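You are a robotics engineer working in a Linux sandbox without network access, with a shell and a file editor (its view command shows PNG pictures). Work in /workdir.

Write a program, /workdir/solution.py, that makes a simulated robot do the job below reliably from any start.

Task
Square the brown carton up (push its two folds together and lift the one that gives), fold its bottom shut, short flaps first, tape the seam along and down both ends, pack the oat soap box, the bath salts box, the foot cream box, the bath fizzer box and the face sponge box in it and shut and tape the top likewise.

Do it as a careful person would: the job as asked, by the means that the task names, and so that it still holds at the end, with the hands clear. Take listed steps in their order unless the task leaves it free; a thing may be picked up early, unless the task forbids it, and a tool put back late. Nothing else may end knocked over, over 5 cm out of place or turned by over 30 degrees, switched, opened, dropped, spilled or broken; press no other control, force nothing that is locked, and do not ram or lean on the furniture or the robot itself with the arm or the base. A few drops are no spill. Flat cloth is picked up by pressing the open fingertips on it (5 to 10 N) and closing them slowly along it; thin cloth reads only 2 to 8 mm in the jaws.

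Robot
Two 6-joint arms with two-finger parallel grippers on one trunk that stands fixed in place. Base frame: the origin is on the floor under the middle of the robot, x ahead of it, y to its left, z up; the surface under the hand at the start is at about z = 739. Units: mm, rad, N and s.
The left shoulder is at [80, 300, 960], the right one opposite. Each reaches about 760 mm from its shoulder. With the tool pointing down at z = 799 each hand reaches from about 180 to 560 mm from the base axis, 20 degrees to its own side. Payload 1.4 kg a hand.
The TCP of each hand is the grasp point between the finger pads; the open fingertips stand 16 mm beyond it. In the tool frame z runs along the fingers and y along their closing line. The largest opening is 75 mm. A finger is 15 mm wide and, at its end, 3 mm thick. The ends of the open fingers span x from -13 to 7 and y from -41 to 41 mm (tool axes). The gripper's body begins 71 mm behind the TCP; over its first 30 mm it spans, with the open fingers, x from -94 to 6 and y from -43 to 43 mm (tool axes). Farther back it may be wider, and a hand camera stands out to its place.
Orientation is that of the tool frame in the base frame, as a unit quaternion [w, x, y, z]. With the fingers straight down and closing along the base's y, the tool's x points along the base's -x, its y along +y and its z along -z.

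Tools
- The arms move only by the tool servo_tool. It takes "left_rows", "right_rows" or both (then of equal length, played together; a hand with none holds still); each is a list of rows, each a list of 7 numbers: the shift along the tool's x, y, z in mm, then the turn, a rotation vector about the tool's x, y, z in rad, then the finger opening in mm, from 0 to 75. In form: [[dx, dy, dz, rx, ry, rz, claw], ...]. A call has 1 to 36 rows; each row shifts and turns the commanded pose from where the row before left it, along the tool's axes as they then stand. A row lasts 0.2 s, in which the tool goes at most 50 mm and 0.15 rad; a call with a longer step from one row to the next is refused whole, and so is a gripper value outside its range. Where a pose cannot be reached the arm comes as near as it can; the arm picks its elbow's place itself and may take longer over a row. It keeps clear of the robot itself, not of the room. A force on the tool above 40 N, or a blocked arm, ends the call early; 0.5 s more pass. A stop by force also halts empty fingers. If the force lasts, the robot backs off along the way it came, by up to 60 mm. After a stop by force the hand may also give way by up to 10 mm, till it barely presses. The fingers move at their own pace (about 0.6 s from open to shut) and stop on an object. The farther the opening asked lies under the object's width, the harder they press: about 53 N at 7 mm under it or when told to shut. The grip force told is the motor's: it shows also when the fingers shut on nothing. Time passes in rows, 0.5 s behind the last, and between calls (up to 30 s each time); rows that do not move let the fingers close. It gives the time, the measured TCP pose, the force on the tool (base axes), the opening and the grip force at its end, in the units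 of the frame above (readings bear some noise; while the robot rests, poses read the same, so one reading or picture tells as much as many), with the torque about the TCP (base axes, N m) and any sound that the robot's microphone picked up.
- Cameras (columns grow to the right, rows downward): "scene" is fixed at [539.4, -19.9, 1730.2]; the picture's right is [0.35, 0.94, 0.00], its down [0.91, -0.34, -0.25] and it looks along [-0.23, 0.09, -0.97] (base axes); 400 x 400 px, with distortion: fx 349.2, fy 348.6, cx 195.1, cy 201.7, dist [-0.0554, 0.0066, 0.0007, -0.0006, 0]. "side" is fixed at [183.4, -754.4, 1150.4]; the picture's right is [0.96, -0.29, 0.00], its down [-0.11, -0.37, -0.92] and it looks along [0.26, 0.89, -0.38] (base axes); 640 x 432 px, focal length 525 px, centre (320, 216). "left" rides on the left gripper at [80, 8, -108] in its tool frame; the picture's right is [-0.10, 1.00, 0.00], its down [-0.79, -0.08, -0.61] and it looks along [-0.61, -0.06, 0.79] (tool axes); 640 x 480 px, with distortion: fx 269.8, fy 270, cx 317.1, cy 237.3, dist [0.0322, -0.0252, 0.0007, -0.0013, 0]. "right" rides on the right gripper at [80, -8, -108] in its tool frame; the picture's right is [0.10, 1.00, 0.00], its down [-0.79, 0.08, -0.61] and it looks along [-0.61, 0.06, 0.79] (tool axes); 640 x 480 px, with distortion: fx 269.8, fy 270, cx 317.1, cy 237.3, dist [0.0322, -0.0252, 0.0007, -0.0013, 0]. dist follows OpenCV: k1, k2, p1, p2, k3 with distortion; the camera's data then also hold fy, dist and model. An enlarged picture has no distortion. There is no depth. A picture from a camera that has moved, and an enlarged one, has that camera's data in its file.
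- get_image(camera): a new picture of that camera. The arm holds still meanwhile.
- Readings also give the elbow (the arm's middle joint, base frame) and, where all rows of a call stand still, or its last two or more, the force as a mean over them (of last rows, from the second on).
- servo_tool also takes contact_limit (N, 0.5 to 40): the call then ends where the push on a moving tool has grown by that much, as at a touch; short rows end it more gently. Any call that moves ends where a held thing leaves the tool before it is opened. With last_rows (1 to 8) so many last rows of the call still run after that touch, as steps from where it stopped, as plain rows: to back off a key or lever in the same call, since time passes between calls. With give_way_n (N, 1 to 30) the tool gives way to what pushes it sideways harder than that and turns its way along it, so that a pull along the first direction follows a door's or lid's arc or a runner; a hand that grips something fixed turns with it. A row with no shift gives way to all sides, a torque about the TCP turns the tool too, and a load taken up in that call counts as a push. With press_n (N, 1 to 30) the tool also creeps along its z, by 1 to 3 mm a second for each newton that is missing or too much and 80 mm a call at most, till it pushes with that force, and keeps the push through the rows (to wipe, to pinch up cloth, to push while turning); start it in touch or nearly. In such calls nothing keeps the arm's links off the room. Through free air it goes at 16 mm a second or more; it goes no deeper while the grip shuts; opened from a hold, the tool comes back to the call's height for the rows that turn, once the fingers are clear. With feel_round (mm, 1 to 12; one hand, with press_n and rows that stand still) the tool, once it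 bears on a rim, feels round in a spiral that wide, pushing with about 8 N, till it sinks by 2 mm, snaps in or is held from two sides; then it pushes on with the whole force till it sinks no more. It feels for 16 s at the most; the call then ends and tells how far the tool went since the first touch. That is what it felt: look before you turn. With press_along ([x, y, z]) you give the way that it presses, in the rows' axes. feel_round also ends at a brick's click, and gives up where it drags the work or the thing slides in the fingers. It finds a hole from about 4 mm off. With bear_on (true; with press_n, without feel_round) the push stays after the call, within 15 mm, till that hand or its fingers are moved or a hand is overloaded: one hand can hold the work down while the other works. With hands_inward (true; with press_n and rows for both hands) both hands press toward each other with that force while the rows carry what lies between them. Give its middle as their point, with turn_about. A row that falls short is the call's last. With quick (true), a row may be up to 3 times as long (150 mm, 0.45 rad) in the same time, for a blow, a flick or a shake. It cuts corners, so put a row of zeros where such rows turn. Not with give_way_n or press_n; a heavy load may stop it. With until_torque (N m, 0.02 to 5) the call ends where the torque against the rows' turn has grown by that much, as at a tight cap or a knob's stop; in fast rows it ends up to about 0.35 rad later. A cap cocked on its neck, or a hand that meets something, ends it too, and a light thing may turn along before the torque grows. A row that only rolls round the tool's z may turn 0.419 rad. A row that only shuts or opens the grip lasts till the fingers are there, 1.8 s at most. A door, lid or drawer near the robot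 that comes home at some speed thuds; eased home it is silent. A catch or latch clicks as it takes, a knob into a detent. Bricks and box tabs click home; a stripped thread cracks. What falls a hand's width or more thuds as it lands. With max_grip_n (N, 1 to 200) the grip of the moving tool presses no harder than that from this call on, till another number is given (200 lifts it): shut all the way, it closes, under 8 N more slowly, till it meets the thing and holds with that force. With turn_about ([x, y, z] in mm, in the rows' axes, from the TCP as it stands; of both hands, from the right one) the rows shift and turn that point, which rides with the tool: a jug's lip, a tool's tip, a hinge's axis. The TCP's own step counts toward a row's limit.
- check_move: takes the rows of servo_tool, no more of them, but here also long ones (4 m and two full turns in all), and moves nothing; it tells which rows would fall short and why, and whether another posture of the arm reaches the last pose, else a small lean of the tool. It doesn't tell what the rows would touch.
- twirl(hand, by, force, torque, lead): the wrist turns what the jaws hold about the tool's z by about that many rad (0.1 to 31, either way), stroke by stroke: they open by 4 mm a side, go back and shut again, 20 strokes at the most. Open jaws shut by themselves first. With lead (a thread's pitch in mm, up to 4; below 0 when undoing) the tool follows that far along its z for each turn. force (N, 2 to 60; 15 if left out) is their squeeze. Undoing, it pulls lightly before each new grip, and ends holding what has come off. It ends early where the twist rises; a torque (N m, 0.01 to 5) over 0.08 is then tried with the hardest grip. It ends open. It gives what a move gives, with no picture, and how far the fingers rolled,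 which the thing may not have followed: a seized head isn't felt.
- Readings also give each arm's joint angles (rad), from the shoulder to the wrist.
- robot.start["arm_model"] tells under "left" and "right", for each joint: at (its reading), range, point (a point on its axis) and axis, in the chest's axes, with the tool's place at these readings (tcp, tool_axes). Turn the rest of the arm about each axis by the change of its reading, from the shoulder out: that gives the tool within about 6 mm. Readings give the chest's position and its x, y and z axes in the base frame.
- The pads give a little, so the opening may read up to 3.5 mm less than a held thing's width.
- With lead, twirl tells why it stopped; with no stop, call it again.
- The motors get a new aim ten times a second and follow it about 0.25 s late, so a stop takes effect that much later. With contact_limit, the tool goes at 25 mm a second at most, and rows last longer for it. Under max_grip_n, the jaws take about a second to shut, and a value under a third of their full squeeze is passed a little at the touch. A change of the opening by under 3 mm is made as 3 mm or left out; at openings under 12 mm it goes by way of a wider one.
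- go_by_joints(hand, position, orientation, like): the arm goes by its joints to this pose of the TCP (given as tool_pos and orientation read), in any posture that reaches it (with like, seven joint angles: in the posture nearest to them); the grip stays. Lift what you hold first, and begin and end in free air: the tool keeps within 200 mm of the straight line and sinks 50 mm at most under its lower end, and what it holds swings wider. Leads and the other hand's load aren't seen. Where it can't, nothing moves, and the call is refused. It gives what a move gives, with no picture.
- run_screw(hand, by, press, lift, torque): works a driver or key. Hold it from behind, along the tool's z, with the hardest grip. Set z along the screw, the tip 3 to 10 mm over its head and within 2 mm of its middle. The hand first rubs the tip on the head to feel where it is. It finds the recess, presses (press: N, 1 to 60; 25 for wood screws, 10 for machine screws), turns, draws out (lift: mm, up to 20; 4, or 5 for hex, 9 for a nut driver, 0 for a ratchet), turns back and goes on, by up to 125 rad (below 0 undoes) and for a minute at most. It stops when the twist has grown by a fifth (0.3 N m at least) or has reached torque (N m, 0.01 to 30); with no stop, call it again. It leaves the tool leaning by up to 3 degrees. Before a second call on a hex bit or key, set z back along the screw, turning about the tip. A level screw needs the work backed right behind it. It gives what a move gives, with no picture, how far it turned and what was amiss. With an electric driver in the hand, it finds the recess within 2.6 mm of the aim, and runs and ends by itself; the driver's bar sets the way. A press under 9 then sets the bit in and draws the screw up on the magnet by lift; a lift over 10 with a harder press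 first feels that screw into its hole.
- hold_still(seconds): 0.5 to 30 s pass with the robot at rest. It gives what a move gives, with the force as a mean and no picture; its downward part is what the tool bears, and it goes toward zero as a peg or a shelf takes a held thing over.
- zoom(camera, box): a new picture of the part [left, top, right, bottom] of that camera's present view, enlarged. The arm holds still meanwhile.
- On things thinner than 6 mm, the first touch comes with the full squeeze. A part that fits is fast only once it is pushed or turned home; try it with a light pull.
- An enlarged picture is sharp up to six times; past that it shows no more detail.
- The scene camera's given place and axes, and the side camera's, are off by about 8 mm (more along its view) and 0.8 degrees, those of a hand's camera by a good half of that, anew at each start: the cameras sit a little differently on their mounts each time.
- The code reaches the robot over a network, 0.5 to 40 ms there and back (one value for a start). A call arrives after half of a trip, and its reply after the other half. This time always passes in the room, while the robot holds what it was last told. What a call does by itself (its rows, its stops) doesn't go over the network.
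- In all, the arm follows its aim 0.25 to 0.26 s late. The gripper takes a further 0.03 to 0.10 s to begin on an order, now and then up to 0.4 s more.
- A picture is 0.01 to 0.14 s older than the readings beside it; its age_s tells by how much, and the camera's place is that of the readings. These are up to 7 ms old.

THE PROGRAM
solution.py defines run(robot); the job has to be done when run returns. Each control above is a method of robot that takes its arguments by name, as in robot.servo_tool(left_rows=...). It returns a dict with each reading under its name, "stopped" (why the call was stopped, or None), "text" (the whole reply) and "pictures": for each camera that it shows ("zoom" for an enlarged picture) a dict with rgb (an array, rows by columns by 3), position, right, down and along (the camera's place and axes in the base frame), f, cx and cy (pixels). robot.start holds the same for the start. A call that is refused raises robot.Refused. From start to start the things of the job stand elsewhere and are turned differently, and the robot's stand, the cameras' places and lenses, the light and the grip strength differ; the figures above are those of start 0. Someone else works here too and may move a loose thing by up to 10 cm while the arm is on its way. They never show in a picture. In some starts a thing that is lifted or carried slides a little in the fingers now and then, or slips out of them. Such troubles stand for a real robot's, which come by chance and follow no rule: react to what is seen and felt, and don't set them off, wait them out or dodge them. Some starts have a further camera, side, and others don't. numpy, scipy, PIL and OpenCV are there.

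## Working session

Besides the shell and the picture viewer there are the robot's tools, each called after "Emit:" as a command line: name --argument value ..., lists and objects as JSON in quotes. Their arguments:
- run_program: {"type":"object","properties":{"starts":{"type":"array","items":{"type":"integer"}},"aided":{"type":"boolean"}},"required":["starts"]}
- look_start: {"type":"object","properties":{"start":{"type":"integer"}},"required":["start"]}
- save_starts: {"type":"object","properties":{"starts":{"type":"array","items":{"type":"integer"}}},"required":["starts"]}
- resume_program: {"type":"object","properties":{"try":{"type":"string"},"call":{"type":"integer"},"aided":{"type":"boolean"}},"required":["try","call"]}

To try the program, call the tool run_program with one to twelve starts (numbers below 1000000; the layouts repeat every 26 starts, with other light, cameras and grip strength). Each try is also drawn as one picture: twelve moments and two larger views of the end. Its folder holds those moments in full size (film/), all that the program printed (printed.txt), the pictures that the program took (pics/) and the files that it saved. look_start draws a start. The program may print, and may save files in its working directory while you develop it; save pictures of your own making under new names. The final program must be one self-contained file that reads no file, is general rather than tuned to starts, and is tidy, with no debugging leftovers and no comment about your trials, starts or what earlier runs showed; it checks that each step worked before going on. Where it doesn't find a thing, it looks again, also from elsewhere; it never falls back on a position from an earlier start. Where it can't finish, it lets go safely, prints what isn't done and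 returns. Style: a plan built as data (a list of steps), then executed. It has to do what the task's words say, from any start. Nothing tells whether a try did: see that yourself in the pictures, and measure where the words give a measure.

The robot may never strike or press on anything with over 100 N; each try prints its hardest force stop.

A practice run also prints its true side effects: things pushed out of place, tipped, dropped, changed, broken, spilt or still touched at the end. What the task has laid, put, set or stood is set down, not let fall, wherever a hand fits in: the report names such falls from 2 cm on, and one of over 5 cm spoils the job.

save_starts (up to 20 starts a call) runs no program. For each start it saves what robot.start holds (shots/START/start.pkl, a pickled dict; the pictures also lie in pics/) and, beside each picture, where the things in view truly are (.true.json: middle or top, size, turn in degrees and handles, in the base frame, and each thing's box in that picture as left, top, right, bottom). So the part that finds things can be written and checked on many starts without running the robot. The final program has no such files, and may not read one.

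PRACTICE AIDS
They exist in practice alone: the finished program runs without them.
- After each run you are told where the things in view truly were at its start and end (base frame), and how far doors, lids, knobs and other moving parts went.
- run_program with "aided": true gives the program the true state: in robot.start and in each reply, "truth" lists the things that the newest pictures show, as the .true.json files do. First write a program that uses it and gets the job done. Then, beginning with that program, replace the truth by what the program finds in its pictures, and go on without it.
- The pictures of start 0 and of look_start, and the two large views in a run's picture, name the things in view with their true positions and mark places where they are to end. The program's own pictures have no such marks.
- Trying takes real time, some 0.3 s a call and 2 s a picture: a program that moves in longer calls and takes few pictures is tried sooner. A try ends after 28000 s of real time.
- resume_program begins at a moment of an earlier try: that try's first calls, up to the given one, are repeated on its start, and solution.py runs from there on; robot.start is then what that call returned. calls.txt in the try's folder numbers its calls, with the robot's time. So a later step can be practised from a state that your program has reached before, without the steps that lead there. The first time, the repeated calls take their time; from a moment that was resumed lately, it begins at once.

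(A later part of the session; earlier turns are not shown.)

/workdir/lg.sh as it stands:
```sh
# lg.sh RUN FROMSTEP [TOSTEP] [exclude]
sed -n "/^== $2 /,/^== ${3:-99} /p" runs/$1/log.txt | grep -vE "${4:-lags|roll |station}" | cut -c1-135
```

```bash
cd /workdir; cat src/c_vision.py src/d_find.py
```

```text
from b_motion import *

# ---------------------------------------------------------------- pictures


class View:
    """A picture, the camera's pose, and the balls of the arms that may hide things in it."""

    def __init__(self, camera, picture, balls):
        self.camera = camera
        self.rgb = np.asarray(picture["rgb"], np.uint8)
        self.given = self.pose = Pose(picture["position"], axes(picture["along"], picture["right"]))
        self.focal = vec(picture["f"], picture.get("fy", picture["f"]))
        self.centre = vec(picture["cx"], picture["cy"])
        self.distortion = vec(*picture.get("dist", np.zeros(5)))
        self.size = vec(*self.rgb.shape[1::-1])
        self.balls, self.free = balls, None

    def masked(self):
        """Work out how far the sight is free in each cell of 8 by 8 pixels."""
        grid = np.mgrid[4:self.size[0]:8, 4:self.size[1]:8].T
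        centres, radii = self.pose.inverse() @ self.balls[:, :3], self.balls[:, 3] + 7
        along = self.rays(grid.reshape(-1, 2)) @ centres.T
        hit = (norm(centres) ** 2 - along ** 2 < radii ** 2) & (along > radii)
        self.free = np.where(hit, along, 1e5).min(1).reshape(grid.shape[:2])
        return self

    def rays(self, pixels):
        """Unit rays in the camera's axes."""
        flat = ((pixels - self.centre) / self.focal)[:, None]
        flat = cv2.undistortPoints(flat, np.eye(3), self.distortion)[:, 0]
        return unit(np.column_stack([flat, np.ones(len(flat))]))

    def pixels(self, points):
        x, y, z = np.moveaxis(self.pose.inverse() @ points, -1, 0)
        x, y = x / np.maximum(z, 1), y / np.maximum(z, 1)
        k1, k2, p1, p2, k3 = self.distortion
        r2 = np.minimum(x * x + y * y, 3)
        gain = 1 + r2 * (k1 + r2 * (k2 + r2 * k3)) + np.clip(2 * p1 * y + 2 * p2 * x, -0.1, 0.1)
        return np.stack([x * gain + p2 * r2, y * gain + p1 * r2], -1) * self.focal + self.centre

    def sees(self, points):
        pixels = self.pixels(points)
        cell = (np.clip(pixels, 0, self.size - 5) // 8).astype(int)
        inside = ((pixels > 2) & (pixels < self.size - 3)).all(-1)
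        return inside & (norm(points - self.pose.p) < self.free[cell[..., 1], cell[..., 0]])

    def colours(self, points):
        return sample(self.rgb, self.pixels(points))


def sample(image, pixels):
    """The image's values at an array of (column, row)."""
    shape = pixels.shape[:-1]
    flat = np.resize(np.clip(pixels, -9, 9999), (int(np.prod(shape)) // 1000 + 1, 1000, 2))
    values = cv2.remap(image, flat.astype(np.float32), None, cv2.INTER_LINEAR,
                       borderMode=cv2.BORDER_REPLICATE)
    return values.reshape(-1, *image.shape[2:])[:int(np.prod(shape))].reshape(shape + image.shape[2:])


def ground(low, high, z, step):
    """A level grid of points."""
    x, y = np.mgrid[low[0]:high[0]:step, low[1]:high[1]:step]
    return np.dstack([x, y, np.full(x.shape, z)])


# ---------------------------------------------------------------- calibration

def features(view, height):
    """Rays and descriptors of the marks in a picture, and in its likeness from straight above."""
    sift = cv2.SIFT_create(2000, contrastThreshold=0.008, edgeThreshold=8)
    grid = ground((150, -650), (850, 650), height, 1.25)
    seen = cv2.erode(view.sees(grid).astype(np.uint8), np.ones((9, 9)))
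    clear = np.kron(view.free > 2000, np.ones((8, 8))).astype(np.uint8)
    pixels, descriptors = [np.zeros((0, 2))], [np.zeros((0, 128), np.float32)]
    for image, mask in ((view.rgb, clear), (view.colours(grid), seen)):
        keys, found = sift.detectAndCompute(cv2.cvtColor(image, cv2.COLOR_RGB2GRAY), mask)
        if keys:
            at = np.array([key.pt for key in keys]) - 0.25
            pixels.append(at if mask is clear else view.pixels(sample(grid, at)))
            descriptors.append(np.sqrt(found / found.sum(1, keepdims=True)))
    return view.rays(np.vstack(pixels)), np.vstack(descriptors)


def matches(views, height):
    """Marks seen in two views: both views' numbers and both rays."""
    found = [features(view, height) for view in views]
    pairs = []
    for i, j in itertools.combinations(range(len(views)), 2):
        (rays_i, marks_i), (rays_j, marks_j) = found[i], found[j]
        base = views[j].pose.p - views[i].pose.p
        if norm(base) < 40:
            continue
        alike = marks_i @ marks_j.T
        a = np.flatnonzero(alike.argmax(0)[alike.argmax(1)] == np.arange(len(alike)))
        b = alike[a].argmax(1)
        second = np.where(rays_j[b] @ rays_j.T < cos(1), alike[a], 0).max(1)
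        skew = np.cross(rays_i[a] @ views[i].pose.R.T, rays_j[b] @ views[j].pose.R.T) @ unit(base)
        good = (1 - alike[a, b] < 0.6 * (1 - second)) & (np.abs(skew) < 0.2)
        a, b = rays_i[a[good]], rays_j[b[good]]
        pairs.append((np.full(len(a), i), np.full(len(a), j), a, b))
    return [np.concatenate(part) for part in zip(*pairs)]


def adjust(errors, spread, scales, x=None):
    """Robust least squares for numbers that are expected to lie within their spread of zero."""
    x = np.zeros(len(spread)) if x is None else x
    steps = np.diag(spread)[spread > 0]
    for scale in scales:
        e = errors(x)
        slopes = np.array([errors(x + 0.001 * step) - e for step in steps]) / 0.001
        weighted = slopes / (1 + (e / scale) ** 2) ** 2 / scale ** 2
        x = x - np.linalg.solve(weighted @ slopes.T + np.eye(len(steps)),
                                weighted @ e + x[spread > 0] / spread[spread > 0]) @ steps
    return x


def nudge(numbers):
    return Pose(numbers[:3], cv2.Rodrigues(numbers[3:])[0])


class Eyes:
    """The cameras. For each it keeps the given mount and how the true one differs from that."""

    HOME = vec(0, 0.3, 1.58, 1.26, 1.57, 0)

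    def __init__(self, rig):
        self.rig = rig
        first = {c: self.view(c, rig.robot.start["pictures"][c]) for c in ("scene", *SIDE)}
        self.scene = first["scene"]
        self.mounts = {h: rig.read_pose(h).inverse() @ first[h].given for h in SIDE}
        self.slips = {c: Pose() for c in first}

    def view(self, camera, picture):
        rig = self.rig
        balls = [arm.balls(rig.angles(h), round(rig.width(h)))[0] for h, arm in rig.arms.items()]
        return View(camera, picture, np.vstack(balls))

    def angles(self, view):
        return joints(view.camera, view.given @ self.mounts[view.camera].inverse())[0]

    def look(self, camera, at=None, span=400):
        """A new view; with a point to look at, an enlarged one about so many mm wide."""
        if at is None:
            picture = self.rig.robot.get_image(camera=camera)["pictures"][camera]
        else:
            half = int(min(span / 2 * self.scene.focal[0] / norm(at - self.scene.pose.p),
                           *self.scene.size / 2))
            u, v = np.clip(self.scene.pixels(at), half, self.scene.size - half).astype(int).tolist()
            box = [u - half, v - half, u + half, v + half]
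            picture = self.rig.robot.zoom(camera=camera, box=box)["pictures"]["zoom"]
        view = self.view(camera, picture)
        if camera in SIDE:
            view.pose = self.rig.arms[camera].pose_at(self.angles(view)) @ self.mounts[camera]
        view.pose = view.pose @ self.slips[camera]
        return view.masked()

    def peer(self, hand, target, distance, slants=(0, 35), near=()):
        """Point a hand's camera at a target, at a slant from the vertical within a range."""
        mount = self.mounts[hand]

        def over(R):
            sight = R @ mount.R @ unit((0, -0.35, 1))
            if cos(slants[1]) <= -sight[2] <= cos(slants[0]):
                return {hand: [Aim(Pose(target - sight * distance - R @ mount.p, R), 75, ZERO, near)]}

        paths = self.rig.best(over, zip(TURNS), least=0.05)[2]
        if paths:
            self.rig.travel(hand, paths[hand][0])
        else:
            self.rig.park(hand)

    def watch(self, target, span=460, hands=SIDE):
        """Views of a place from the scene camera and, from beside its sight, the empty hands."""
        way = self.scene.pose.p - target
        sight = Block(Pose(target + way / 2, axes(way, EX)), vec(span / 3, span / 3, norm(way) / 2))
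        hands = [h for h in hands if not self.rig.arms[h].load.weight]
        for h in sorted(hands, key=lambda h: norm(self.rig.pose(h).p - target)):
            self.peer(h, target, span, (30, 65), [sight])
        return [self.look("scene", target, span), *map(self.look, hands)]

    def calibrate(self, views, height):
        """Correct arms, cameras and views so that the views agree; gives the table's height."""
        i, j, rays_i, rays_j = matches(views, height)
        angles = [self.angles(v) if v.camera in SIDE else None for v in views]
        spread = np.concatenate([[12], [4, 4, 8] + [0.008] * 3, [2.5, 2.5, 5, 0.004, 0.004, 0.004] * 2,
                                 [0.008, 0.012, 0.025, 0.06, 0.03, 0.06] * 2, ([3] * 3 + [0.01] * 3) * 2,
                                 [0.002] * 6 * len(views)])

        def unpack(x):
            parts = x[1:].reshape(-1, 6)
            self.slips = dict(zip(("scene", *SIDE), map(nudge, parts[:3])))
            for (h, arm), offsets, base in zip(self.rig.arms.items(), parts[3:5], parts[5:7]):
                home, bent = forward(h, [self.HOME, self.HOME + offsets])[0]
                arm.offsets, arm.base = offsets, Pose(home) @ nudge(base) @ Pose(-bent)
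            for view, q, play in zip(views, angles, parts[7:]):
                c = view.camera
                pose = view.given if q is None else self.rig.arms[c].pose_at(q + play) @ self.mounts[c]
                view.pose = pose @ self.slips[c]
            return np.array([v.pose.p for v in views]), np.array([v.pose.R for v in views])

        def meet(x):
            """How far (pixels) each pair of rays is from meeting, and from doing so on the table."""
            p, R = unpack(x)
            a, b = np.einsum("nij,nj->ni", R[i], rays_i), np.einsum("nij,nj->ni", R[j], rays_j)
            normal, by_a, by_b = np.cross(a, b), np.cross(p[j] - p[i], a), np.cross(p[j] - p[i], b)
            far_a, far_b = ((by * normal).sum(1) / norm(normal) ** 2 for by in (by_b, by_a))
            points = (p[i] + far_a[:, None] * a + p[j] + far_b[:, None] * b) / 2
            return (400 * (by_a * b).sum(1) / np.hypot(norm(by_a), norm(by_b)),
                    400 * (points[:, 2] - height - x[0]) * norm(normal) / np.hypot(far_a, far_b), points)

        x = adjust(lambda x: meet(x)[0], spread * (np.arange(len(spread)) < 43), (60, 30, 15, 8, 4, 3))
        x = adjust(lambda x: meet(x)[0], spread, (4, 2, 1.5), x)
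        apart, _, points = meet(x)
        good = np.abs(apart) < 1.5
        level = good & (np.abs(points[:, 2] - height) < 35)
        if level.sum() < 100:
            raise Failed("the cameras find too few marks in common")
        x[0] = np.percentile(points[level, 2], 25) - height
        used = np.concatenate([good, level])
        x = adjust(lambda x: np.concatenate(meet(x)[:2])[used], spread, (1.5, 1, 1, 1), x)
        unpack(x)
        self.x = x  # DEV
        for h, arm in self.rig.arms.items():
            arm.aim = arm.aim._replace(pose=arm.pose_at(joints(h, arm.command)[0]))
        self.scene.pose = self.scene.given @ self.slips["scene"]
        return height + x[0]
from c_vision import *

# ---------------------------------------------------------------- finding things

GIFTS = {"oat soap box": vec(82, 52, 32), "bath salts box": vec(90, 50, 38), "foot cream box": vec(115, 36, 32),
         "bath fizzer box": vec(50, 50, 40), "face sponge box": vec(55, 45, 30)}
HUB, HANDLE = vec(-105, 60, 26), vec(-230, 33, 0)
# Colours in light and in shade, as the logarithms of red (real) and blue (imaginary) over green.
PALETTE = {"oat soap box": (0.08 - 0.48j, 0.18 - 0.63j, 0.27 - 0.8j),
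           "bath salts box": (-0.33, -0.6 - 0.02j),
           "foot cream box": (0.05 + 0.2j, 0.25 + 0.4j),
           "bath fizzer box": (0.45 - 0.35j, 0.53 - 0.2j, 0.58 - 0.45j, 0.66 - 0.58j),
           "face sponge box": (-0.21 - 0.26j, -0.38 - 0.37j),
           "tape gun": (0.4, 0.75 - 0.05j, 1 - 0.1j),
           "wood": (0.17 - 0.31j, 0.26 - 0.44j, 0.35 - 0.47j),
           "tape": (0.43 - 0.68j, 0.55 - 0.83j),
           "tray": (-0.15 - 0.08j, -0.07 - 0.14j),
           "other": (0, 0.08 - 0.12j, 0.22 - 0.15j, 0.31 - 0.22j)}


def tones(view, dark=4):
    return np.log(cv2.GaussianBlur(view.rgb.astype(np.float32), None, 0.8) + dark)


@functools.lru_cache(maxsize=32)
def likeness(view, tint):
    """How clearly each pixel has a colour of the palette; the colour cast is judged by the wood."""
    red, green, blue = cv2.split(tones(view, 25))
    colour, wood = red - green + 1j * (blue - green), 0.25 - 0.38j
    woody = colour[np.abs(colour / wood - 1) < 0.25] / wood
    if len(woody) > colour.size / 10:
        colour -= 1j * wood * np.median(woody.imag)
    gaps = {name: np.min([np.abs(colour - c) for c in colours], 0) for name, colours in PALETTE.items()}
    own = gaps.pop(tint)
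    return np.float32(np.clip(0.5 + 12 * (np.min(list(gaps.values()), 0) - own), 0, 1))


def consensus(views, tint, points, screens=()):
    """The mean likeness of the points to a tint, and the number of views that show them."""
    seen = np.array([in_sight(view, points, screens) for view in views])
    like = np.array([sample(likeness(view, tint), view.pixels(points)) for view in views])
    return (like * seen).sum(0) / np.maximum(seen.sum(0), 1), seen.sum(0)


def level(x, y, z, yaw):
    return Pose((x, y, z), turn(UP, yaw))


@functools.lru_cache(maxsize=None)
def rim(*half):
    """The ends of short stretches along the edges of a block."""
    ends = []
    for axis in np.flatnonzero(half):
        count = math.ceil(half[axis] / 13)
        step = np.eye(3)[axis] * half[axis] / count
        places = [np.unique([-h, h]) for h in half]
        places[axis] = step[axis] * np.arange(1 - count, count, 2)
        ends += [(p - step, p + step) for p in itertools.product(*places)]
    return np.array(ends)


def stretches(blocks):
    return np.vstack([block.pose @ rim(*block.half) for block in blocks])


def in_sight(view, points, blocks):
    free = view.sees(points)
    for block in blocks:
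        eye, way = block.pose.inverse() @ view.pose.p, (points - view.pose.p) @ block.pose.R + 1e-9
        half = np.maximum(block.half - 1, 0.01) * np.sign(way)
        enter, leave = ((-half - eye) / way).max(-1), ((half - eye) / way).min(-1)
        free &= (enter > leave) | (leave < 0) | ((1 - enter) * norm(way) < 3)
    return free


class Tracer:
    """Lays the edges of blocks over those in some views; with a tint, their outline over its outline."""

    def __init__(self, views, tint=None, screens=()):
        self.views, self.tint, self.screens, self.fields = views, tint, list(screens), []
        for view in views:
            if tint:
                image = cv2.morphologyEx(likeness(view, tint), cv2.MORPH_CLOSE, np.ones((5, 5)))
                if tint != "wood":
                    image[ndimage.binary_erosion(ndimage.binary_fill_holes(image > 0.5))] = 1
                image = cv2.GaussianBlur(image, None, 1)[..., None] / 3
            else:
                image = tones(view) / 1.7
            down, right = np.gradient(image, axis=(0, 1))
            doubled = np.square(right + 1j * down).sum(-1)
            slope = np.sqrt(np.abs(doubled)).astype(np.float32) + 1e-6
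            field = doubled / slope / np.hypot(cv2.dilate(slope, np.ones((5, 5))), 0.025)
            self.fields.append(np.dstack([field.real, field.imag]).astype(np.float32))

    def shown(self, blocks):
        """Each view, its edge field, its pixels to a mm, and the stretches that it shows."""
        ends = stretches(blocks)
        for view, field in zip(self.views, self.fields):
            chosen = in_sight(view, ends.mean(1), blocks + self.screens) & view.sees(ends).all(1)
            chosen &= norm(np.diff(view.pixels(ends), axis=1))[:, 0] > 3
            if self.tint:
                beyond = ends.mean(1) + unit(ends.mean(1) - view.pose.p)
                chosen &= (np.abs(blocks[0].pose.inverse() @ beyond) > blocks[0].half).any(1)
            if chosen.any():
                yield view, field, view.focal[0] / norm(ends.mean((0, 1)) - view.pose.p), chosen

    @staticmethod
    def response(field, ends, count):
        """How much of an edge runs between each two pixels."""
        a, b = ends[..., 0, :], ends[..., 1, :]
        x, y = np.moveaxis(unit(b - a + 1e-6), -1, 0)
        mean = sum(sample(field, a + (b - a) * (k + 0.5) / count) for k in range(count)) / count
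        return mean[..., 0] * (y * y - x * x) - mean[..., 1] * 2 * x * y

    def search(self, shape, pose, reach, yaws, step=6, keep=3):
        """The best few poses within reach of a guess, for shape(pose)."""
        shifts = ground((-reach, -reach), (reach + 1, reach + 1), 0, step)
        scores, blurred = np.zeros((len(yaws), *shifts.shape[:2])), {}
        for score, yaw in zip(scores, yaws):
            blocks = shape(Pose(pose.p, turn(UP, yaw) @ pose.R))
            for view, field, scale, chosen in self.shown(blocks):
                if view not in blurred:
                    blur = 0.5 * step * scale
                    blurred[view] = math.hypot(blur, 1.3) * (cv2.GaussianBlur(field, None, blur)
                                                             - cv2.GaussianBlur(field, None, 4 * blur))
                ends = stretches(blocks)[chosen] + shifts[:, :, None, None]
                score += (self.response(blurred[view], view.pixels(ends), 2)
                          * view.sees(ends.mean(-2))).sum(-1)
        peaks = np.argwhere(scores == ndimage.maximum_filter(scores, 5))
        peaks = sorted(peaks, key=lambda k: -scores[tuple(k)])[:keep]
        return [Pose(pose.p + shifts[i, j], turn(UP, yaws[k]) @ pose.R) for k, i, j in peaks]

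    def snap(self, blocks, reach):
        """For the stretches in each view, the nearest clear edge within so many mm."""
        ends = stretches(blocks)
        for view, field, scale, chosen in self.shown(blocks):
            pixels = view.pixels(ends[chosen])
            normal = unit(pixels[:, 1] - pixels[:, 0])[:, ::-1] * (1, -1)
            offsets = np.linspace(-1, 1, 2 * int(2 * reach * scale) + 3)[:, None]
            moved = pixels + (offsets[..., None] * normal * reach * scale)[:, :, None]
            response = self.response(field, moved, 6)
            best = (response * (1 - 0.4 * offsets ** 2)).argmax(0), np.arange(len(pixels))
            yield view, chosen, moved[best].mean(1), normal / scale, np.maximum(response[best], 0)

    def support(self, blocks, part=slice(None)):
        """The clearness of the edges along all shown stretches of the blocks, or of a part of them."""
        owner = np.concatenate([np.full(len(rim(*b.half)), k) for k, b in enumerate(blocks)])
        wanted = np.isin(owner, np.arange(len(blocks))[part])
        return np.concatenate([[0]] + [clear[wanted[chosen]] for _, chosen, _, _, clear in self.snap(blocks, 3)])

    def refine(self, shape, spread):
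        """The numbers with which the edges of shape(numbers) fit best."""
        x = np.zeros(len(spread))
        for reach in (20, 12, 6, 4, 3) if self.tint else (8, 6, 4, 3):
            found = list(self.snap(shape(x), reach))

            def errors(x):
                middles = stretches(shape(x)).mean(1)
                return np.concatenate([[0]] + [((view.pixels(middles[chosen]) - at) * normal).sum(1)[clear > 0.25]
                                               for view, chosen, at, normal, clear in found])

            x = adjust(errors, vec(*spread), (reach, 0.7 * reach), x)
        return x

    def locate(self, shape, guess, reach, yaws, step=6):
        """The level pose near a guess that fits shape(pose) best, and its support."""
        found = []
        for rough in self.search(shape, guess, reach, yaws, step):
            def placed(x):
                return Pose(rough.p + (x[0], x[1], 0), turn(UP, x[2]) @ rough.R)
            found.append(placed(self.refine(lambda x: shape(placed(x)), (8, 8, 6))))
        best = max(found, key=lambda pose: self.support(shape(pose)).sum())
        return best, self.support(shape(best)).mean()


def solid(size):
    return lambda pose: [Block(pose, vec(*size) / 2)]


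def ring(pose, radius):
    return [Block(pose @ level(0, 0, 0, a) @ Pose(radius * EX), radius / 7 * EY) for a in range(0, 360, 18)]


def gun_shape(gun):
    """The red parts of the tape gun: its handle and the rim of its hub."""
    return [Block(gun @ Pose(HANDLE), vec(62, 9.7, 14.5))] + ring(gun @ Pose(HUB), 34.5)


def reel_shape(gun):
    return ring(gun @ Pose(HUB), 34.5) + ring(gun @ Pose(HUB - 2 * UP), 55)


def find_table(views, z):
    """The least rectangle round all wood that is seen at a height."""
    points = ground((0, -1000), (1100, 900), z, 5)
    like, seen = consensus(views, "wood", points)
    labels, _ = ndimage.label(ndimage.binary_opening(like > 0.5, iterations=2))
    wood = points[labels == 1 + np.bincount(labels.ravel(), minlength=2)[1:].argmax()]
    if len(wood) < 4000:
        raise Failed("the table is not in sight")
    bare = points[(like < 0.3) & (seen > 0)]

    def bounds(yaw):
        R = turn(UP, yaw)
        low, high = np.percentile(wood @ R, (0.1, 99.9), axis=0)
        return Block(Pose(R @ (low + high) / 2 - 50 * UP, R), (high - low) / 2 + 50 * UP)

    def misfit(block):
        return (np.abs(block.pose.inverse() @ bare) < block.half)[:, :2].all(1).sum()

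    return min(map(bounds, range(-40, 50)), key=misfit)


def spot(views, tint, area, height, size, screens=()):
    """Where over an area most of a tint is seen at a height, and how much."""
    points = area.pose @ ground(-area.half, area.half, area.half[2] + height, 5)
    like = ndimage.uniform_filter(consensus(views, tint, points, screens)[0], int(size / 5))
    return points.reshape(-1, 3)[like.argmax()], like.max()


def find_gift(views, area, name, tray, screens):
    """A box that lies on an area, on the tray where there is one."""
    place, amount = spot(views, name, area, 4 + GIFTS[name][2] / 2, 30, screens)
    if amount > 0.3:
        on_tray = not tray or (np.abs(tray.pose.inverse() @ place) < tray.half + 8)[:2].all()
        guess = Pose(place + (7 * on_tray - 4) * UP)
        pose, support = Tracer(views, name, screens).locate(solid(GIFTS[name]), guess, 60, range(0, 180, 10))
        return Block(pose, GIFTS[name] / 2) if support > 0.25 else None


def find_gun(views, table):
    place, amount = spot(views, "tape gun", table, 35 + HUB[2], 55)
    if amount > 0.4:
        hub, support = Tracer(views, "tape gun").locate(lambda hub: gun_shape(hub @ Pose(-HUB)), Pose(place),
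                                                 12, range(-180, 180, 3))
        return hub @ Pose(-HUB) if support > 0.25 else None


def find_tray(views, size, guess):
    pose, _ = Tracer(views, "wood").locate(solid(size), guess, 48, range(0, 180, 4))
    return solid(size)(pose)[0]


def find_leaflet(views, table):
    sheet = solid((298, 420, 0))
    guess = table.pose @ Pose(table.half * (-1, 1, 1) + (500, -550, 130), turn(EY, -60))
    for reach, swing in ((80, 12), (200, 40)):
        pose, support = Tracer(views).locate(sheet, guess, reach, range(-swing, swing + 1, 4), 10)
        if support > 0.55:
            break
    return Block(pose.back(25), vec(150, 212, 28))


def flat_shape(flat):
    """The flat carton and the two slots between its upper flaps."""
    slots = [Block(flat @ Pose((-35, s * 88, 4)), 37 * EY) for s in (-1, 1)]
    return [Block(flat, vec(186, 126, 4))] + slots


class Carton(namedtuple("Carton", "pose flaps below skew", defaults=((0,) * 4, 0, 0))):
    """The carton. Its x runs along the long walls, its z to the end that is worked on.

    The flaps there go round from +x (short, long, short, long), in degrees inward;
    below is the angle of those at the other end, and skew how far it is from square.
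    """

    @property
    def top(self):
        return self.pose @ Pose(51 * UP)

    @property
    def flat(self):
        """The pose that the lying carton would have if it were pressed flat."""
        return self.pose @ lying(Pose(), 90 - self.skew).pose.inverse()

    @property
    def is_flat(self):
        return self.skew == 90

    @property
    def is_upright(self):
        return self.pose.R[2, 2] > 0.9

    def bent(self, k, angle):
        return self._replace(flaps=(*self.flaps[:k], angle, *self.flaps[k + 1:]))

    def bounds(self):
        low, high = 54 if self.below else 126, 54 + 72 * cos(min(90, *np.abs(self.flaps)))
        half = vec(114 + 72 * sin(self.skew) ** 2, 4 + 75 * cos(self.skew), (high + low) / 2)
        return Block(self.pose @ Pose(UP * (high - low) / 2), half)

    def panels(self):
        """Four walls, four flaps at the end that is worked on, four at the other."""
        short = turn(UP, -self.skew)
        sides = [Pose(112 * EX, short), level(*short @ EY * 77, 90)]
        sides = [self.pose @ level(0, 0, 0, yaw) @ side for yaw in (0, 180) for side in sides]
        halves = [vec(0, 77, 47), vec(0, 112, 51)] * 2
        panels = list(map(Block, sides, halves))
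        for s, angles in ((1, self.flaps), (-1, [self.below] * 4)):
            for side, half, angle in zip(sides, halves, angles):
                hinge = side @ Pose(s * half[2] * UP, turn(EY, -s * angle))
                panels.append(Block(hinge @ Pose(s * 37.5 * UP), vec(0, half[1] - 3, 37.5)))
        return panels


def lying(flat, angle):
    """The flat carton, opened till its short walls stand at an angle."""
    return Carton(flat @ Pose((75 * cos(angle) - 75, 0, 72 * sin(angle)), axes(-EY, -EX)), skew=90 - angle)


def find_carton(tracer, guess, reach):
    """The carton that fits best near a guess, and how clearly its edges show."""
    def merit(carton):
        return (tracer.support(carton.panels()) - 0.3).sum() - np.abs(np.subtract(carton.flaps, guess.flaps)).sum() / 40

    def refined(carton):
        def changed(x):
            return Carton(Pose(carton.pose.p + (x[0], x[1], 0), turn(UP, x[2]) @ carton.pose.R),
                          tuple(carton.flaps + x[4:]), carton.below, carton.skew + x[3])
        return changed(tracer.refine(lambda x: changed(x).panels(), (8, 8, 5, 3, 3, 3, 3, 3)))

    yaws = range(-(reach // 12) * 4, reach // 3 + 1, 4)
    if guess.is_flat:
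        pose, support = tracer.locate(flat_shape, guess.flat, reach, yaws, 8)
        return lying(pose, 0), min(support + 0.03, tracer.support(flat_shape(pose), [1, 2]).mean() + 0.08)
    poses = tracer.search(lambda pose: guess._replace(pose=pose).panels(), guess.pose, reach, yaws, 8)
    carton = max((refined(guess._replace(pose=pose)) for pose in poses), key=merit)
    if guess.is_upright and guess.flaps[1] < 80:
        for k in (1, 3, 0, 2):
            carton = max((carton.bent(k, angle) for angle in (carton.flaps[k], *range(-15, 106, 5))), key=merit)
        carton = refined(carton)
    return carton, tracer.support(carton.panels()).mean()
```

```bash
cd /workdir; cat dev/devjob.py; cat dev/ed.py; ls runs/083_start1 runs/083_start13
```

```text
import sys,traceback; sys.path.insert(0,'/workdir/dev')
from dbg import *
from g_job import *
def short(o):
    if isinstance(o,Pose): return '%d,%d/%d'%(*o.p[:2],heading(o.R[:,0]))
    if isinstance(o,(tuple,list)): return '('+' '.join(short(x) for x in o)+')'
    if isinstance(o,np.ndarray): return str(o[:,2].round(1)) if o.ndim==2 else str(o.round())
    return '%.3g'%o if isinstance(o,float) else str(o)
def compare(s,what,f):
    T=s.rig.robot.T; I=lambda v:','.join('%d'%round(x) for x in v)
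    if not f: return 'NOTHING '+I(100*np.array(s.supports if what=='carton' else []))
    P=getattr(f,'pose',f); o='%s az%d'%(I(P.p[:2]),heading(P.R[:,0]))+(' sk%.1f f%s q%s'%(f.skew,I(f.flaps),I(100*np.array(s.supports))) if what=='carton' else '')
    try:
        if what=='carton':
            c=true_carton(T,1 if f.below else -1); return o+' | err %s a%.1f sk%.1f f%s'%(I(P.p-c.pose.p),wrap(heading(P.R[:,0])-heading(c.pose.R[:,0])),c.skew,I(np.nan_to_num(c.flaps,nan=-99)))
        if what=='tape gun': t=T['red tape gun']; return o+' | err %s a%.1f'%(I(P@(-233,33,0)-t['handles'][0]),wrap(heading(P.R[:,0])-t['yaw']))
        t=T['brown carton' if 'flat' in what else what]; return o+' | err %s a%.1f'%(I(P@(-75*('flat' in what),0,0)-t['centre']),wrap(heading(P.R[:,0])-t['yaw'],90))
    except Exception: return o
class Dev(Job):
    def __init__(s,robot):
        spy=Spy(robot); old=spy.saved()
        if old: s.__dict__.update(old); s.rig.robot=spy; s.rig.reading=spy.start; s.rig.sounds=[]; s.__dict__.setdefault('packed',{}); s.__dict__.setdefault('guesses',[s.carton]); s.rig.blocks.pop('gun',0) and s.mark('tape gun',s.gun)
        else:
            Job.__init__(s,spy); s.rig.cams={c:dict(p,rgb=np.zeros(np.shape(p['rgb'])[:2]+(1,),np.uint8)) for c,p in spy.start['pictures'].items() if c=='side'}
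        def keep():
            s.rig.reading={k:v for k,v in s.rig.reading.items() if k!='pictures'}; return s.__dict__
        spy.keep=keep; s.t0=time.time()
        if DRY: robot.rig=s.rig; robot.job=s
    def note(s,what,ease=None,option=None,views=None,**k):
        if ease is not None or option is not None: print(' ',what,'' if ease is None else '%.2f'%ease,short(option),'cpu%d'%(time.time()-s.t0) if DRY else '',flush=True)
        if 'failed' in k:
            if not DRY:
                print('  tips',*[s.carton.top.inverse()@(s.rig.pose(h)@TIP) for h in SIDE if s.carton],[f.lineno for f in traceback.extract_tb(sys.exc_info()[2]) if 'g_job' in f.filename]); snap(s.rig,'#%d'%s.rig.robot.n,SIDE,s.carton and s.carton.pose.p)
                views=[s.eyes.look('scene',s.carton and s.carton.pose.p),*map(s.eyes.look,SIDE)]
            s.left-=1
            if not s.left: raise Stop()
        if DRY: return
        if 'snap' in k: snap(s.rig,'#%d %s'%(s.rig.robot.n,what),[h for h,a in s.rig.arms.items() if a.aim.grip<70],k['snap'])
        if 'inside' in k:
            T=s.rig.robot.T; s.seenT={**getattr(s,'seenT',{}),**T}
            try: c=true_carton(T,1).pose
            except Exception: c=s.carton.pose+vec(-2,0,-1)
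            print('   in:',*['%s %s %d'%(n.split()[1],(c.inverse()@T[n]['centre']).round().astype(int),wrap(T[n].get('yaw',0)-heading(c.R[:,0]),180)) for n in GIFTS if n in T and norm(c.p-T[n]['centre'])<120])
        if 'found' in k: print('   saw',what,compare(s,what,k['found']),flush=True)
        if views:
            with open('views.pkl','ab') as f: pickle.dump((what,views,s.rig.robot.T,s.carton,s.height,s.rig.blocks,{h:s.rig.pose(h) for h in SIDE}),f)
    def do(s,first=0,last=None,tries=4):
        for k,step in list(enumerate(PLAN))[first:last]:
            s.rig.wait(.5); print('== %d %s (%.0f s, #%d)'%(k,' '.join(step.goal.split()[:4]),s.rig.reading['clock'],s.rig.robot.n),flush=True); s.rig.robot.save(True); s.left=tries
            if not s.attempt(step): print('GIVEN UP'); break
        if last is None: s.attempt(Step('clear',Job.let_go))
        s.rig.wait(.5); s.rig.robot.save(True)
class Stop(Exception): pass
def logged(robot,*a):
    with open('log.txt','w') as f, contextlib.redirect_stdout(f):
        try: Dev(robot).do(*a)
        except Stop: print('STOPPED')
        except Exception: print('CRASH',traceback.format_exc()[-500:].replace('\n','|'))
    L=open('log.txt').read().splitlines(); k=''
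    for l in L:
        if l.startswith('=='): k=l.split()[1]
        elif l and l[0] not in ' #': print('[%s]'%k,l if 'CRASH' in l else l.split(': ',1)[-1][:70])
    print('last step',k)
def sub(f,*pairs):
    f='/workdir/'+(f if '/' in f else __import__('glob').glob('src/'+f+'_*.py',root_dir='/workdir')[0]); s=open(f).read()
    for a,b in zip(pairs[::2],pairs[1::2]):
        if isinstance(a,tuple): i=s.index(a[0]); a=s[i:s.index(a[1],i)]
        assert a in s,a
        s=s.replace(a,b)
    open(f,'w').write(s)
runs/083_start1:
calls.txt
film
film.png
log.txt
pics
printed.txt
solution.py
state3.pkl
views.pkl

runs/083_start13:
calls.txt
film
film.png
log.txt
pics
printed.txt
solution.py
state3.pkl
views.pkl
```

```bash
cd /workdir; sh lg.sh 083_start1 0 99 'lags|station' | cut -c1-150
```

```text
== 0 find the things on (1 s, #1)
   saw tape gun 526,-539 az-13 | err 1,1,0 a-0.4
   saw oat soap box 656,164 az69 | err 3,-1,1 a-1.5
   saw bath salts box 569,193 az75 | err 1,0,1 a-0.5
   saw foot cream box 643,273 az164 | err 3,0,1 a-0.6
   saw bath fizzer box 711,336 az159 | err 4,0,1 a0.9
   saw face sponge box 624,361 az167 | err 3,1,1 a-0.6
   saw carton 465,-136 az66 sk90.0 f0,0,0,0 q69 | err -1,-1,2 a0.6 sk88.0 f0,0,0,0
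== 1 push the carton's folds (98 s, #42)
  squaring 0.25 (30 0.4 -20) 
  shut  ([ 5. -6.  0.] [ 9.  3. -0.] 363 12.6) 
#47 shut L e[ -9 -12   3] F[10 13  2] w0 R e[0 4 2] F[ -6 -16   3] w13 c[ 458 -151  737] az68 w0 th2.0 
   saw carton 468,-131 az67 sk53.7 f1,1,-1,-1 q64,44,37,35,32,31 | err 1,0,1 a-0.9 sk54.5 f0,0,0,0
== 2 square the carton up (138 s, #59)
  squaring 0.21 (36 0.4 20) 
#63 square L e[-11  -8   3] F[-3  2  3] w0 R e[-1  6  1] F[ 1 -2  2] w44 c[488 -75 809] az68 w0 th97.3 
#68 over L e[-1  0  2] F[0 0 0] w0 R e[-6 -3 -3] F[-3 -3 10] w44 c[521  -5 786] az70 w0 th135.0 
   saw carton 508,-46 az69 sk-1.1 f1,1,-2,-2 q59,34,32,31,37,27 | err 1,1,-1 a-0.8 sk-2.3 f0,0,0,0
== 3 stand it with its (186 s, #77)
  standing the carton up 0.28 (left 60 1) 
   saw carton 418,-20 az113 sk-1.3 f1,0,0,1 q58,20 | err 2,0,1 a-0.2 sk-0.8 f0,0,0,0
== 4 fold the short bottom (245 s, #89)
  the short flaps 0.21 ((0 0) (40 0)) 
#92 in L e[-6  2  2] F[-1 -4  4] w0 R e[  5 -10  -3] F[-4  2  4] w0 c[409 -27 856] az106 w-89 th92.1 kb-2 fb-2 lb143 rb146
   saw carton 411,-27 az106 sk-1.4 f86,-2,90,-2 q60 | err 2,-1,1 a-0.3 sk-1.4 f86,-2,88,-2
== 5 fold the long bottom (288 s, #102)
  slide  (1 [  0.  45. -22.] (0.359 (10 45)) (0.0948 (40 45))) 
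   saw carton 476,-64 az139 sk2.8 f83,-2,89,-2 q66 | err 1,0,1 a0.0 sk2.6 f86,-2,88,-2
  a long flap 0.44 (left 0 ([ 0.5  0.7 -0.5] 61)) 
#122 long L e[1 0 5] F[-1  1  1] w0 c[474 -65 856] az138 w-89 th87.7 kb-2 fb59 lb89 rb88 ft1
   saw carton 475,-65 az138 sk2.5 f85,45,89,-2 q67 | err 1,0,1 a-0.2 sk2.3 f88,45,88,-2
  a long flap 0.39 (left 80 ([-0.1 -0.9 -0.5] 65.1)) 
#133 long L e[ 3 -1  6] F[ 0 -1 -1] w0 c[458 -78 856] az126 w-89 th88.2 kb56 fb45 lb88 rb88 kt1
   saw carton 458,-79 az126 sk1.1 f85,46,89,44 q68 | err 1,-1,1 a-0.3 sk1.8 f88,45,88,44
== 6 tape the bottom seam (389 s, #142)
  slide  (1 [  0.   0. -22.] (0.273 (55 55)) (0.283 (10 45))) 
   saw carton 475,-81 az139 sk1.8 f85,46,89,45 q64 | err 0,-1,1 a0.2 sk1.9 f88,45,88,44
  steadying the carton 0.30 ([-0.5  0.5 -0.7] 90) 
  moving the tape gun 0.46 (543,-441/40 0 1) 
   saw tape gun 523,-541 az-13 | err -2,-1,0 a-0.6
  grip  ([-0.  0. -1.] 21.9 58.8) 
  load  (-2.8 -0.1 0.6 0.2) 
  load  (-1.2 0.5 -0.5 1.8) 
   saw tape gun 542,-443 az39 | err 3,3,-8 a-0.4
   saw tape gun 538,-445 az39 | err 0,0,-8 a-0.2
   saw tape gun 538,-445 az39 | err 0,0,-8 a-0.2
  grip  ([ 0.  1. -1.] 21.9 59) 
  load  (3.2 -0.2 0.3 1.1) 
  holding the flaps 0.28 (35) 
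#182 held L e[-7 10 -5] F[-1  1 17] w49 R e[1 2 0] F[ 0  0 -5] w22 c[474 -80 856] az139 w-89 th88.0 kb90 fb90 lb90 rb90
  load  (-1 -0.3 0.4 -0.4) 
  roll  (-119,2,-58 -119,2,-48R -119,1,-27R -119,0,-6R -130,-5,2 -135,-3,0) 
  load  (1.2 -0.3 0.2 1) 
  roll  (-101,2,12R -92,0,13 -70,-1,13R -49,0,13R -29,-1,12R -10,0,12R -2,-2,16 -5,-3,30) 
  load  (0.6 -0.5 0.3 0.2) 
  roll  (-16,2,12R -5,0,12R 20,1,11R 43,2,11R 63,1,10R 83,0,10R 104,-1,9R 103,-3,15 104,-3,28) 
  load  (-0.5 -0.5 0.3 0.2) 
  roll  (118,6,-11R 118,4,-25R 118,1,-41R 118,0,-58 127,-4,-62 138,-2,-60) 
  >> heard: snap
  cut  (snap) 
#231 cut L e[-2  8 -4] F[ 0  1 15] w0 R e[0 2 2] F[ 0  0 -6] w22 c[485 -73 856] az146 w-89 th88.0 kb90 fb90 lb90 rb90
  load  (0.4 -0.4 0.4 0.2) 
   saw tape gun 538,-448 az40 | err 0,0,-8 a0.1
   saw carton 487,-74 az146 sk0.4 f84,107,86,71 q57,58 | err 3,-1,1 a0.1 sk2.0 f90,90,90,90
tape the bottom seam along and down both ends: the tape does not hold the flaps
  tips [252.9  23.1 154.5] [ 96.4 189.9 201.9] [561, 458]
#248 L e[-1  2  1] F[ 0  0 -1] w74 R e[-1  0  1] F[ 0 -1  2] w75 c[484 -73 856] az146 w-89 th88.0 kb90 fb90 lb90 rb90
   saw carton 486,-74 az147 sk1.4 f85,105,87,69 q58 | err 2,-1,1 a0.3 sk2.0 f90,90,90,90
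   saw tape gun 538,-443 az41 | err 4,0,-8 a1.6
  steadying the carton 0.40 ([-0.5  0.5 -0.7] 90) 
   saw tape gun 538,-448 az39 | err 0,0,-8 a-0.0
   saw tape gun 538,-448 az39 | err 0,0,-8 a-0.0
  grip  ([ 1.  2. -0.] 21.9 58.5) 
  load  (2.6 -0.2 0.4 1.3) 
  holding the flaps 0.54 (45) 
#278 held L e[-21  14  -5] F[-5  3 21] w51 R e[-1  2  0] F[ 0  0 -5] w22 c[487 -73 856] az145 w-89 th88.0 kb90 fb90 lb90 rb90
  load  (0.2 -0.4 0.3 0.2) 
  roll  (-122,1,-59 -121,1,-47R -121,2,-26R -121,0,-4R -131,-2,0 -134,-3,-1) 
  load  (0.9 -0.4 0.2 1.2) 
  roll  (-99,3,12R -93,-2,13 -71,-1,13R -50,0,13R -30,0,13R -10,-1,13R 1,-1,15 -7,-3,34) 
  load  (-0.1 -0.3 0.4 -0.1) 
  roll  (-13,2,12 -8,0,13 18,0,12R 43,1,11RR 63,1,10R 84,2,10R 102,1,10R 103,-3,16 105,-4,29) 
  load  (0.1 -0.3 0.3 -0.1) 
  roll  (111,9,-6R 110,5,-26R 111,1,-42 111,0,-58 127,-10,-65 139,-6,-59) 
  >> heard: snap
  cut  (snap) 
#328 cut L e[-4 10 -7] F[-1  1 14] w0 R e[-2  2  3] F[ 0  0 -4] w22 c[502 -67 856] az152 w-89 th88.1 kb90 fb90 lb90 rb90
  load  (0.4 -0.3 0.4 0.1) 
   saw tape gun 538,-452 az40 | err 1,0,-9 a0.2
   saw carton 502,-66 az154 sk2.5 f84,95,95,83 q58,60 | err 0,1,1 a2.1 sk1.9 f90,90,90,90
== 7 turn the carton over (708 s, #346)
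  slide  (0.6 [ 0.  0. 10.] (0.288 (55 55)) (0.202 (10 45))) 
   saw carton 435,-90 az127 sk-2.4 f-1,-2,0,0 q60 | err 0,0,1 a-0.0 sk-1.9 f0,-99,-99,1
  slide  (1 [ 0.  0. 10.] (0.465 (10 45)) (0.311 (40 55))) 
   saw carton 390,-111 az99 sk-2.3 f-1,-2,0,0 q59 | err 0,-1,1 a-0.3 sk-2.0 f0,-99,0,1
  turning the carton over 0.47 (10 45) 
  turning the carton over 0.33 (40 55) 
   saw carton 573,-80 az96 sk-1.8 f-2,0,2,1 q64,30 | err 0,-1,2 a0.3 sk-1.9 f0,1,0,1
  slide  (1 [ 0.  0. 10.] (0.509 (10 45)) (0.526 (40 45))) 
   saw carton 443,-80 az97 sk-2.3 f-2,2,2,1 q64 | err 1,0,2 a0.7 sk-1.9 f0,1,0,1
  turning the carton over 0.58 (10 45) 
  turning the carton over 0.36 (25 30) 
   saw carton 567,-63 az96 sk-1.8 f2,1,0,0 q61,28 | err 1,0,3 a-0.7 sk-1.9 f0,1,0,-99
== 8 bring it within reach (837 s, #429)
  slide  (1 [ 0.  0. 10.] (0.497 (25 45)) (0.356 (25 30))) 
   saw carton 466,12 az66 sk-2.6 f1,0,-1,4 q59 | err 3,1,3 a0.1 sk-1.9 f0,1,0,1
== 9 pack the bath salts (882 s, #450)
  reaching the bath salts box 0.23 ((-15 10 0) 180) 
   saw bath salts box 571,192 az76 | err 3,-1,1 a0.4
  grip  ([-1. -1. -2.] 52.5 27.1) 
  load  (0.3 -0.6 -0.2 -0.3) 
  load  (-0.4 -0.4 0.2 1.3) 
   saw bath salts box 403,245 az0 | err 0,2,1 a0.4
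  packing the bath salts box 0.24 (12 0 180 0 20) 
   saw bath salts box 406,245 az178 | err 3,2,1 a-0.2
  grip  ([-1. -1. -1.] 48.9 27.6) 
  load  (-0.1 0.1 1.5 0.4) 
  load  (-0.2 -0.1 1.3 0.9) 
  low  [-0. -0. -1.] 
   saw bath salts box 533,-22 az69 | err 32,-20,3 a3.6
   in: salts [  3 -36 -26] 0
== 10 pack the oat soap (935 s, #486)
  reaching the oat soap box 0.09 ((0 -20 -12) 0) 
   saw oat soap box 656,163 az71 | err 3,-2,1 a0.3
  grip  ([ 2. -1.  0.] 52.8 25.8) 
  load  (3.4 -0.6 0.6 0.2) 
  load  (0.8 -0.4 1 1.2) 
   saw oat soap box 400,239 az161 | err 1,2,1 a0.6
  packing the oat soap box 0.12 (5 0 0 0 20) 
   saw oat soap box 400,239 az161 | err 1,2,1 a0.5
  grip  ([-0. -1. -1.] 50.1 26.8) 
  load  (-2.3 -0 1.2 0.1) 
  load  (-0.4 -0 1.6 2.5) 
  low  [-1.  0. -1.] 
   saw oat soap box NOTHING 
   saw bath salts box 506,-12 az69 | err 10,-11,3 a3.1
   in: soap [  4  25 -30] 0 salts [  2 -38 -26] 0
pack the oat soap box: the oat soap box does not show in the carton
  tips [  2.1  18.  124.7] [-357.6   84.4  179.8] [561, 522]
#520 L e[ 0  4 -3] F[ 3 -3  2] w59 R e[-4  0 -1] F[0 0 0] w75 c[461  12 782] az66 w89 th88.1 kb90 lb90
   saw carton 463,13 az65 sk-2.2 f1,-1,0,5 q59 | err 2,1,3 a-0.4 sk-1.9 f0,0,0,-99
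   saw oat soap box 442,26 az67 | err 3,0,3 a1.2
== 11 make room between them (999 s, #535)
  the gap in the carton 0.15 (0 20) 
   saw bath salts box 508,-6 az60 | err 4,-1,3 a-2.3
   saw oat soap box 443,27 az67 | err 3,1,3 a1.6
   in: soap [  4  25 -30] 0 salts [  2 -46 -26] -3
make room between them: the gap between the boxes is too narrow
  tips [  0.4 -11.2  99.5] [-357.5   79.5  179.4] [561, 539]
#545 L e[-1  2 -2] F[ 3 -2  2] w20 R e[-4  0 -2] F[1 1 0] w75 c[461  12 783] az66 w89 th88.1 kb90 fb90
   saw carton 464,12 az65 sk-2.3 f2,-1,-1,3 q59 | err 3,0,3 a-0.8 sk-1.9 f0,0,0,-99
  the gap in the carton 0.14 (0 20) 
   saw bath salts box 521,-10 az67 | err 10,-2,3 a2.5
   saw oat soap box 425,37 az65 | err 3,2,3 a0.8
   in: soap [  4  49 -30] 0 salts [  2 -50 -26] 0
== 12 pack the foot cream (1049 s, #568)
  reaching the foot cream box 0.31 ((30 0 0) 0) 
   saw foot cream box 644,274 az164 | err 4,1,1 a-0.8
  grip  ([-0. -1. -2.] 34.2 27.7) 
  load  (-1.7 0.5 0.5 0.1) 
  load  (-0.4 0.3 0.9 -0.1) 
   saw foot cream box 395,242 az19 | err 3,1,1 a-0.3
  packing the foot cream box 0.14 (12 0 180 0 20) 
   saw foot cream box 394,243 az19 | err 2,2,1 a-0.3
  grip  ([ 0. -1. -1.] 34.2 26.3) 
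  load  (-1.7 0.2 1.4 0.5) 
  load  (0.4 0.2 0.7 0.3) 
  low  [-1. -0. -1.] 
   saw foot cream box 476,35 az66 | err 12,22,3 a1.4
   in: soap [  4  49 -30] 0 salts [  2 -50 -26] 0 cream [  2   1 -30] 0
== 13 pack the face sponge (1098 s, #603)
  reaching the face sponge box 0.40 ((30 0 0) 0) 
   saw face sponge box 625,361 az168 | err 4,1,1 a0.0
  grip  ([ 0. -1. -1.] 43.2 27.5) 
  load  (-0.2 0.2 0.3 -0) 
  load  (-1.8 0.4 0.9 0.9) 
   saw face sponge box 400,242 az100 | err 2,-1,1 a0.6
  packing the face sponge box 0.21 (12 0 0 0 20) 
   saw face sponge box 400,243 az100 | err 2,0,1 a0.3
  grip  ([-1. -0. -0.] 43.2 27.4) 
  load  (-1.5 0.1 0.8 0.1) 
  load  (-0.1 -0.4 1 1.3) 
  low  [-1.  0. -2.] 
   saw face sponge box 502,-9 az60 | err 4,-7,3 a-3.2
   in: soap [  4  49 -30] 0 salts [  3 -50 -26] 0 cream [  2   1 -30] 0 sponge [  2 -36   8] -1
== 14 pack the bath fizzer (1145 s, #638)
  reaching the bath fizzer box 0.20 ((45 0 0) 0) 
   saw bath fizzer box 715,335 az158 | err 8,-1,1 a-0.3
   saw bath fizzer box 715,335 az158 | err 8,-1,1 a-0.1
  grip  ([-1. -1. -1.] 48.6 27.6) 
  load  (1.6 0.1 0.9 0.8) 
  load  (-0.6 0.2 -1 -2.7) 
   saw bath fizzer box 399,249 az11 | err 1,2,1 a0.1
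  packing the bath fizzer box 0.15 (5 0 180 0 20) 
   saw bath fizzer box 400,248 az100 | err 2,1,1 a-0.1
  grip  ([ 0. -1. -1.] 48.6 26.9) 
  load  (0.6 0.1 0.9 0.1) 
  load  (0.1 -0 0.7 0.3) 
  low  [-1. -0. -1.] 
   saw bath fizzer box 439,27 az62 | err 2,1,3 a-2.3
   in: soap [  3  49 -30] 0 salts [  4 -50 -26] 0 cream [  1   1 -30] 0 fizzer [ 2 30  6] -89 sponge [  3 -36   8] 0
== 15 fold the short top (1198 s, #675)
  the short flaps 0.26 ((40 15) (0 -30)) 
#678 in L e[ 3 13  0] F[-2 -3  6] w0 R e[-8 -3  0] F[1 5 6] w0 c[460  15 782] az68 w89 th88.1 kb90 fb90 lb90 rb90 lt144 rt144
   saw carton 462,15 az67 sk-2.0 f89,-2,90,2 q61 | err 2,0,3 a-0.6 sk-1.9 f87,-2,86,1
== 16 fold the long top (1240 s, #688)
  slide  (0.6 [ 0.  0. 10.] (0.446 (25 45)) (0.353 (25 45))) 
   saw carton 484,-20 az105 sk-1.6 f86,-2,88,2 q63 | err 1,1,3 a0.3 sk-2.0 f87,-1,86,1
  slide  (1 [ 0. 45. 10.] (0.489 (10 45)) (0.156 (55 55))) 
fold the long top flaps over them: the fingertips have slipped
  tips [28.7 58.4 13.1] [-104.5   38.   -43.3] [561, 337, 170, 160, 129]
#712 L e[ 33 -30  54] F[-1  0 -1] w0 R e[-55  36  -2] F[-2 -2  2] w0 c[522 -10 782] az95 w89 th88.0 kb90 lb90 rb90 lt87 rt86
   saw carton 522,-10 az95 sk-2.3 f88,1,87,0 q62,22,61 | err 0,0,3 a0.0 sk-2.0 f87,0,86,0
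  slide  (0.6 [ 0.  0. 10.] (0.573 (10 45)) (0.204 (40 45))) 
   saw carton 533,0 az117 sk-2.5 f84,0,89,1 q62 | err 1,1,3 a-0.4 sk-2.0 f87,0,86,0
  slide  (1 [ 0. 45. 10.] (0.475 (10 45)) (0.0715 (55 55))) 
fold the long top flaps over them: the fingertips have slipped
  tips [ 18.3 102.6  22.5] [-94.   46.5 -38.3] [561, 337, 170, 160, 129]
#747 L e[ 40 -31  64] F[ 0  0 -1] w0 R e[-52  34   3] F[-2 -1  2] w0 c[514  19 782] az120 w89 th88.0 kb90 lb90 rb90 kt1 lt86 rt86
   saw carton 515,20 az119 sk-1.7 f86,0,89,2 q61,48 | err 2,0,3 a-0.2 sk-2.0 f86,1,86,0
  slide  (1 [ 0. 45. 10.] (0.448 (10 45)) (0.0554 (55 55))) 
   saw carton 525,-13 az137 sk-1.3 f85,1,89,1 q64 | err 1,0,3 a-1.1 sk-2.0 f86,1,86,0
  slide  (1 [ 0.  0. 10.] (0.289 (55 55)) (0.529 (10 45))) 
   saw carton 518,-34 az145 sk-1.9 f85,0,89,1 q63 | err 1,1,3 a-0.9 sk-2.0 f86,1,86,0
  a long flap 0.44 (left 0 ([ 0.1  1.  -0.3] 57.1)) 
#791 long L e[ 0 -1  5] F[ 0 -1 -1] w0 c[516 -36 782] az144 w89 th88.4 kb90 fb90 lb90 kt58 lt87 rt88
   saw carton 517,-34 az145 sk-1.1 f104,46,90,1 q63 | err 1,1,3 a0.3 sk-1.6 f87,45,88,0
  a long flap 0.42 (left 80 ([-0.1 -0.9 -0.5] 65.1)) 
#802 long L e[0 2 0] F[ 0  2 -2] w0 c[515 -35 782] az145 w89 th88.4 kb90 fb90 lb90 kt45 ft56 lt88 rt88
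   saw carton 517,-34 az145 sk-0.9 f86,45,90,47 q66 | err 1,1,3 a-0.4 sk-1.6 f88,45,88,44
== 17 tape the top seam (1518 s, #811)
  steadying the carton 0.18 ([-0.3  0.7 -0.7] 90) 
   saw tape gun 539,-450 az40 | err 2,1,-9 a0.3
  grip  ([ 0.  1. -2.] 21.9 59) 
  load  (1.3 -0.1 0.4 1.3) 
  holding the flaps 0.27 (35) 
#821 held L e[-12   9  -7] F[-1  1 17] w49 R e[-1  2  2] F[ 0  0 -4] w22 c[514 -36 782] az142 w89 th88.4 fb90 lb90 kt90 ft90 lt90
  load  (0.1 -0.3 0.4 0.2) 
  >> heard: snap, rip
  roll  (-120,-1,-57R -120,1,-45SR -120,2,-26R -120,2,-6R -132,0,0 -136,-3,1) 
  load  (-0 -0.3 0.2 1) 
  roll  (-98,3,11R -93,0,12 -70,-1,11R -50,-2,11R -31,0,12R -10,1,11R 1,-1,14 -7,-4,29) 
  load  (0.3 -0.4 0.3 0.4) 
  roll  (-15,2,11 -7,1,11 20,2,10R 44,2,9R 63,2,9RR 83,0,8R 103,0,8R 103,-5,14 103,-5,30) 
  load  (0.8 -0.5 0.2 0.7) 
  >> heard: snap, rip
  roll  (121,4,-12 121,0,-25R 121,-1,-41R 121,-1,-56SR 129,-4,-62 137,0,-62) 
  >> heard: snap
  cut  (snap) 
#870 cut L e[-3  9 -7] F[-3  0 14] w0 R e[-3  3  3] F[ 1 -1 -5] w22 c[510 -37 783] az134 w87 th88.4 kb90 fb90 lb90 kt90 ft90 lt90 rt90
  load  (-0.1 -0.3 0.5 -0.1) 
   saw tape gun 538,-453 az40 | err 0,-1,-9 a-0.0
   saw carton 515,-33 az145 sk-0.9 f90,89,89,85 q64,63 | err 1,2,3 a0.9 sk-1.6 f90,90,90,90
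== 18 put the tape gun (1653 s, #888)
  moving the tape gun 0.52 (526,-539/-13 0 1) 
   saw tape gun 539,-452 az40 | err 1,1,-9 a-0.3
  grip  ([ 1.  1. -1.] 21.9 58.7) 
  load  (-2.2 0.3 -0.1 -0.9) 
  load  (-1.1 0.4 -0.2 1.1) 
   saw tape gun 514,-541 az-13 | err 1,0,0 a-0.8
```

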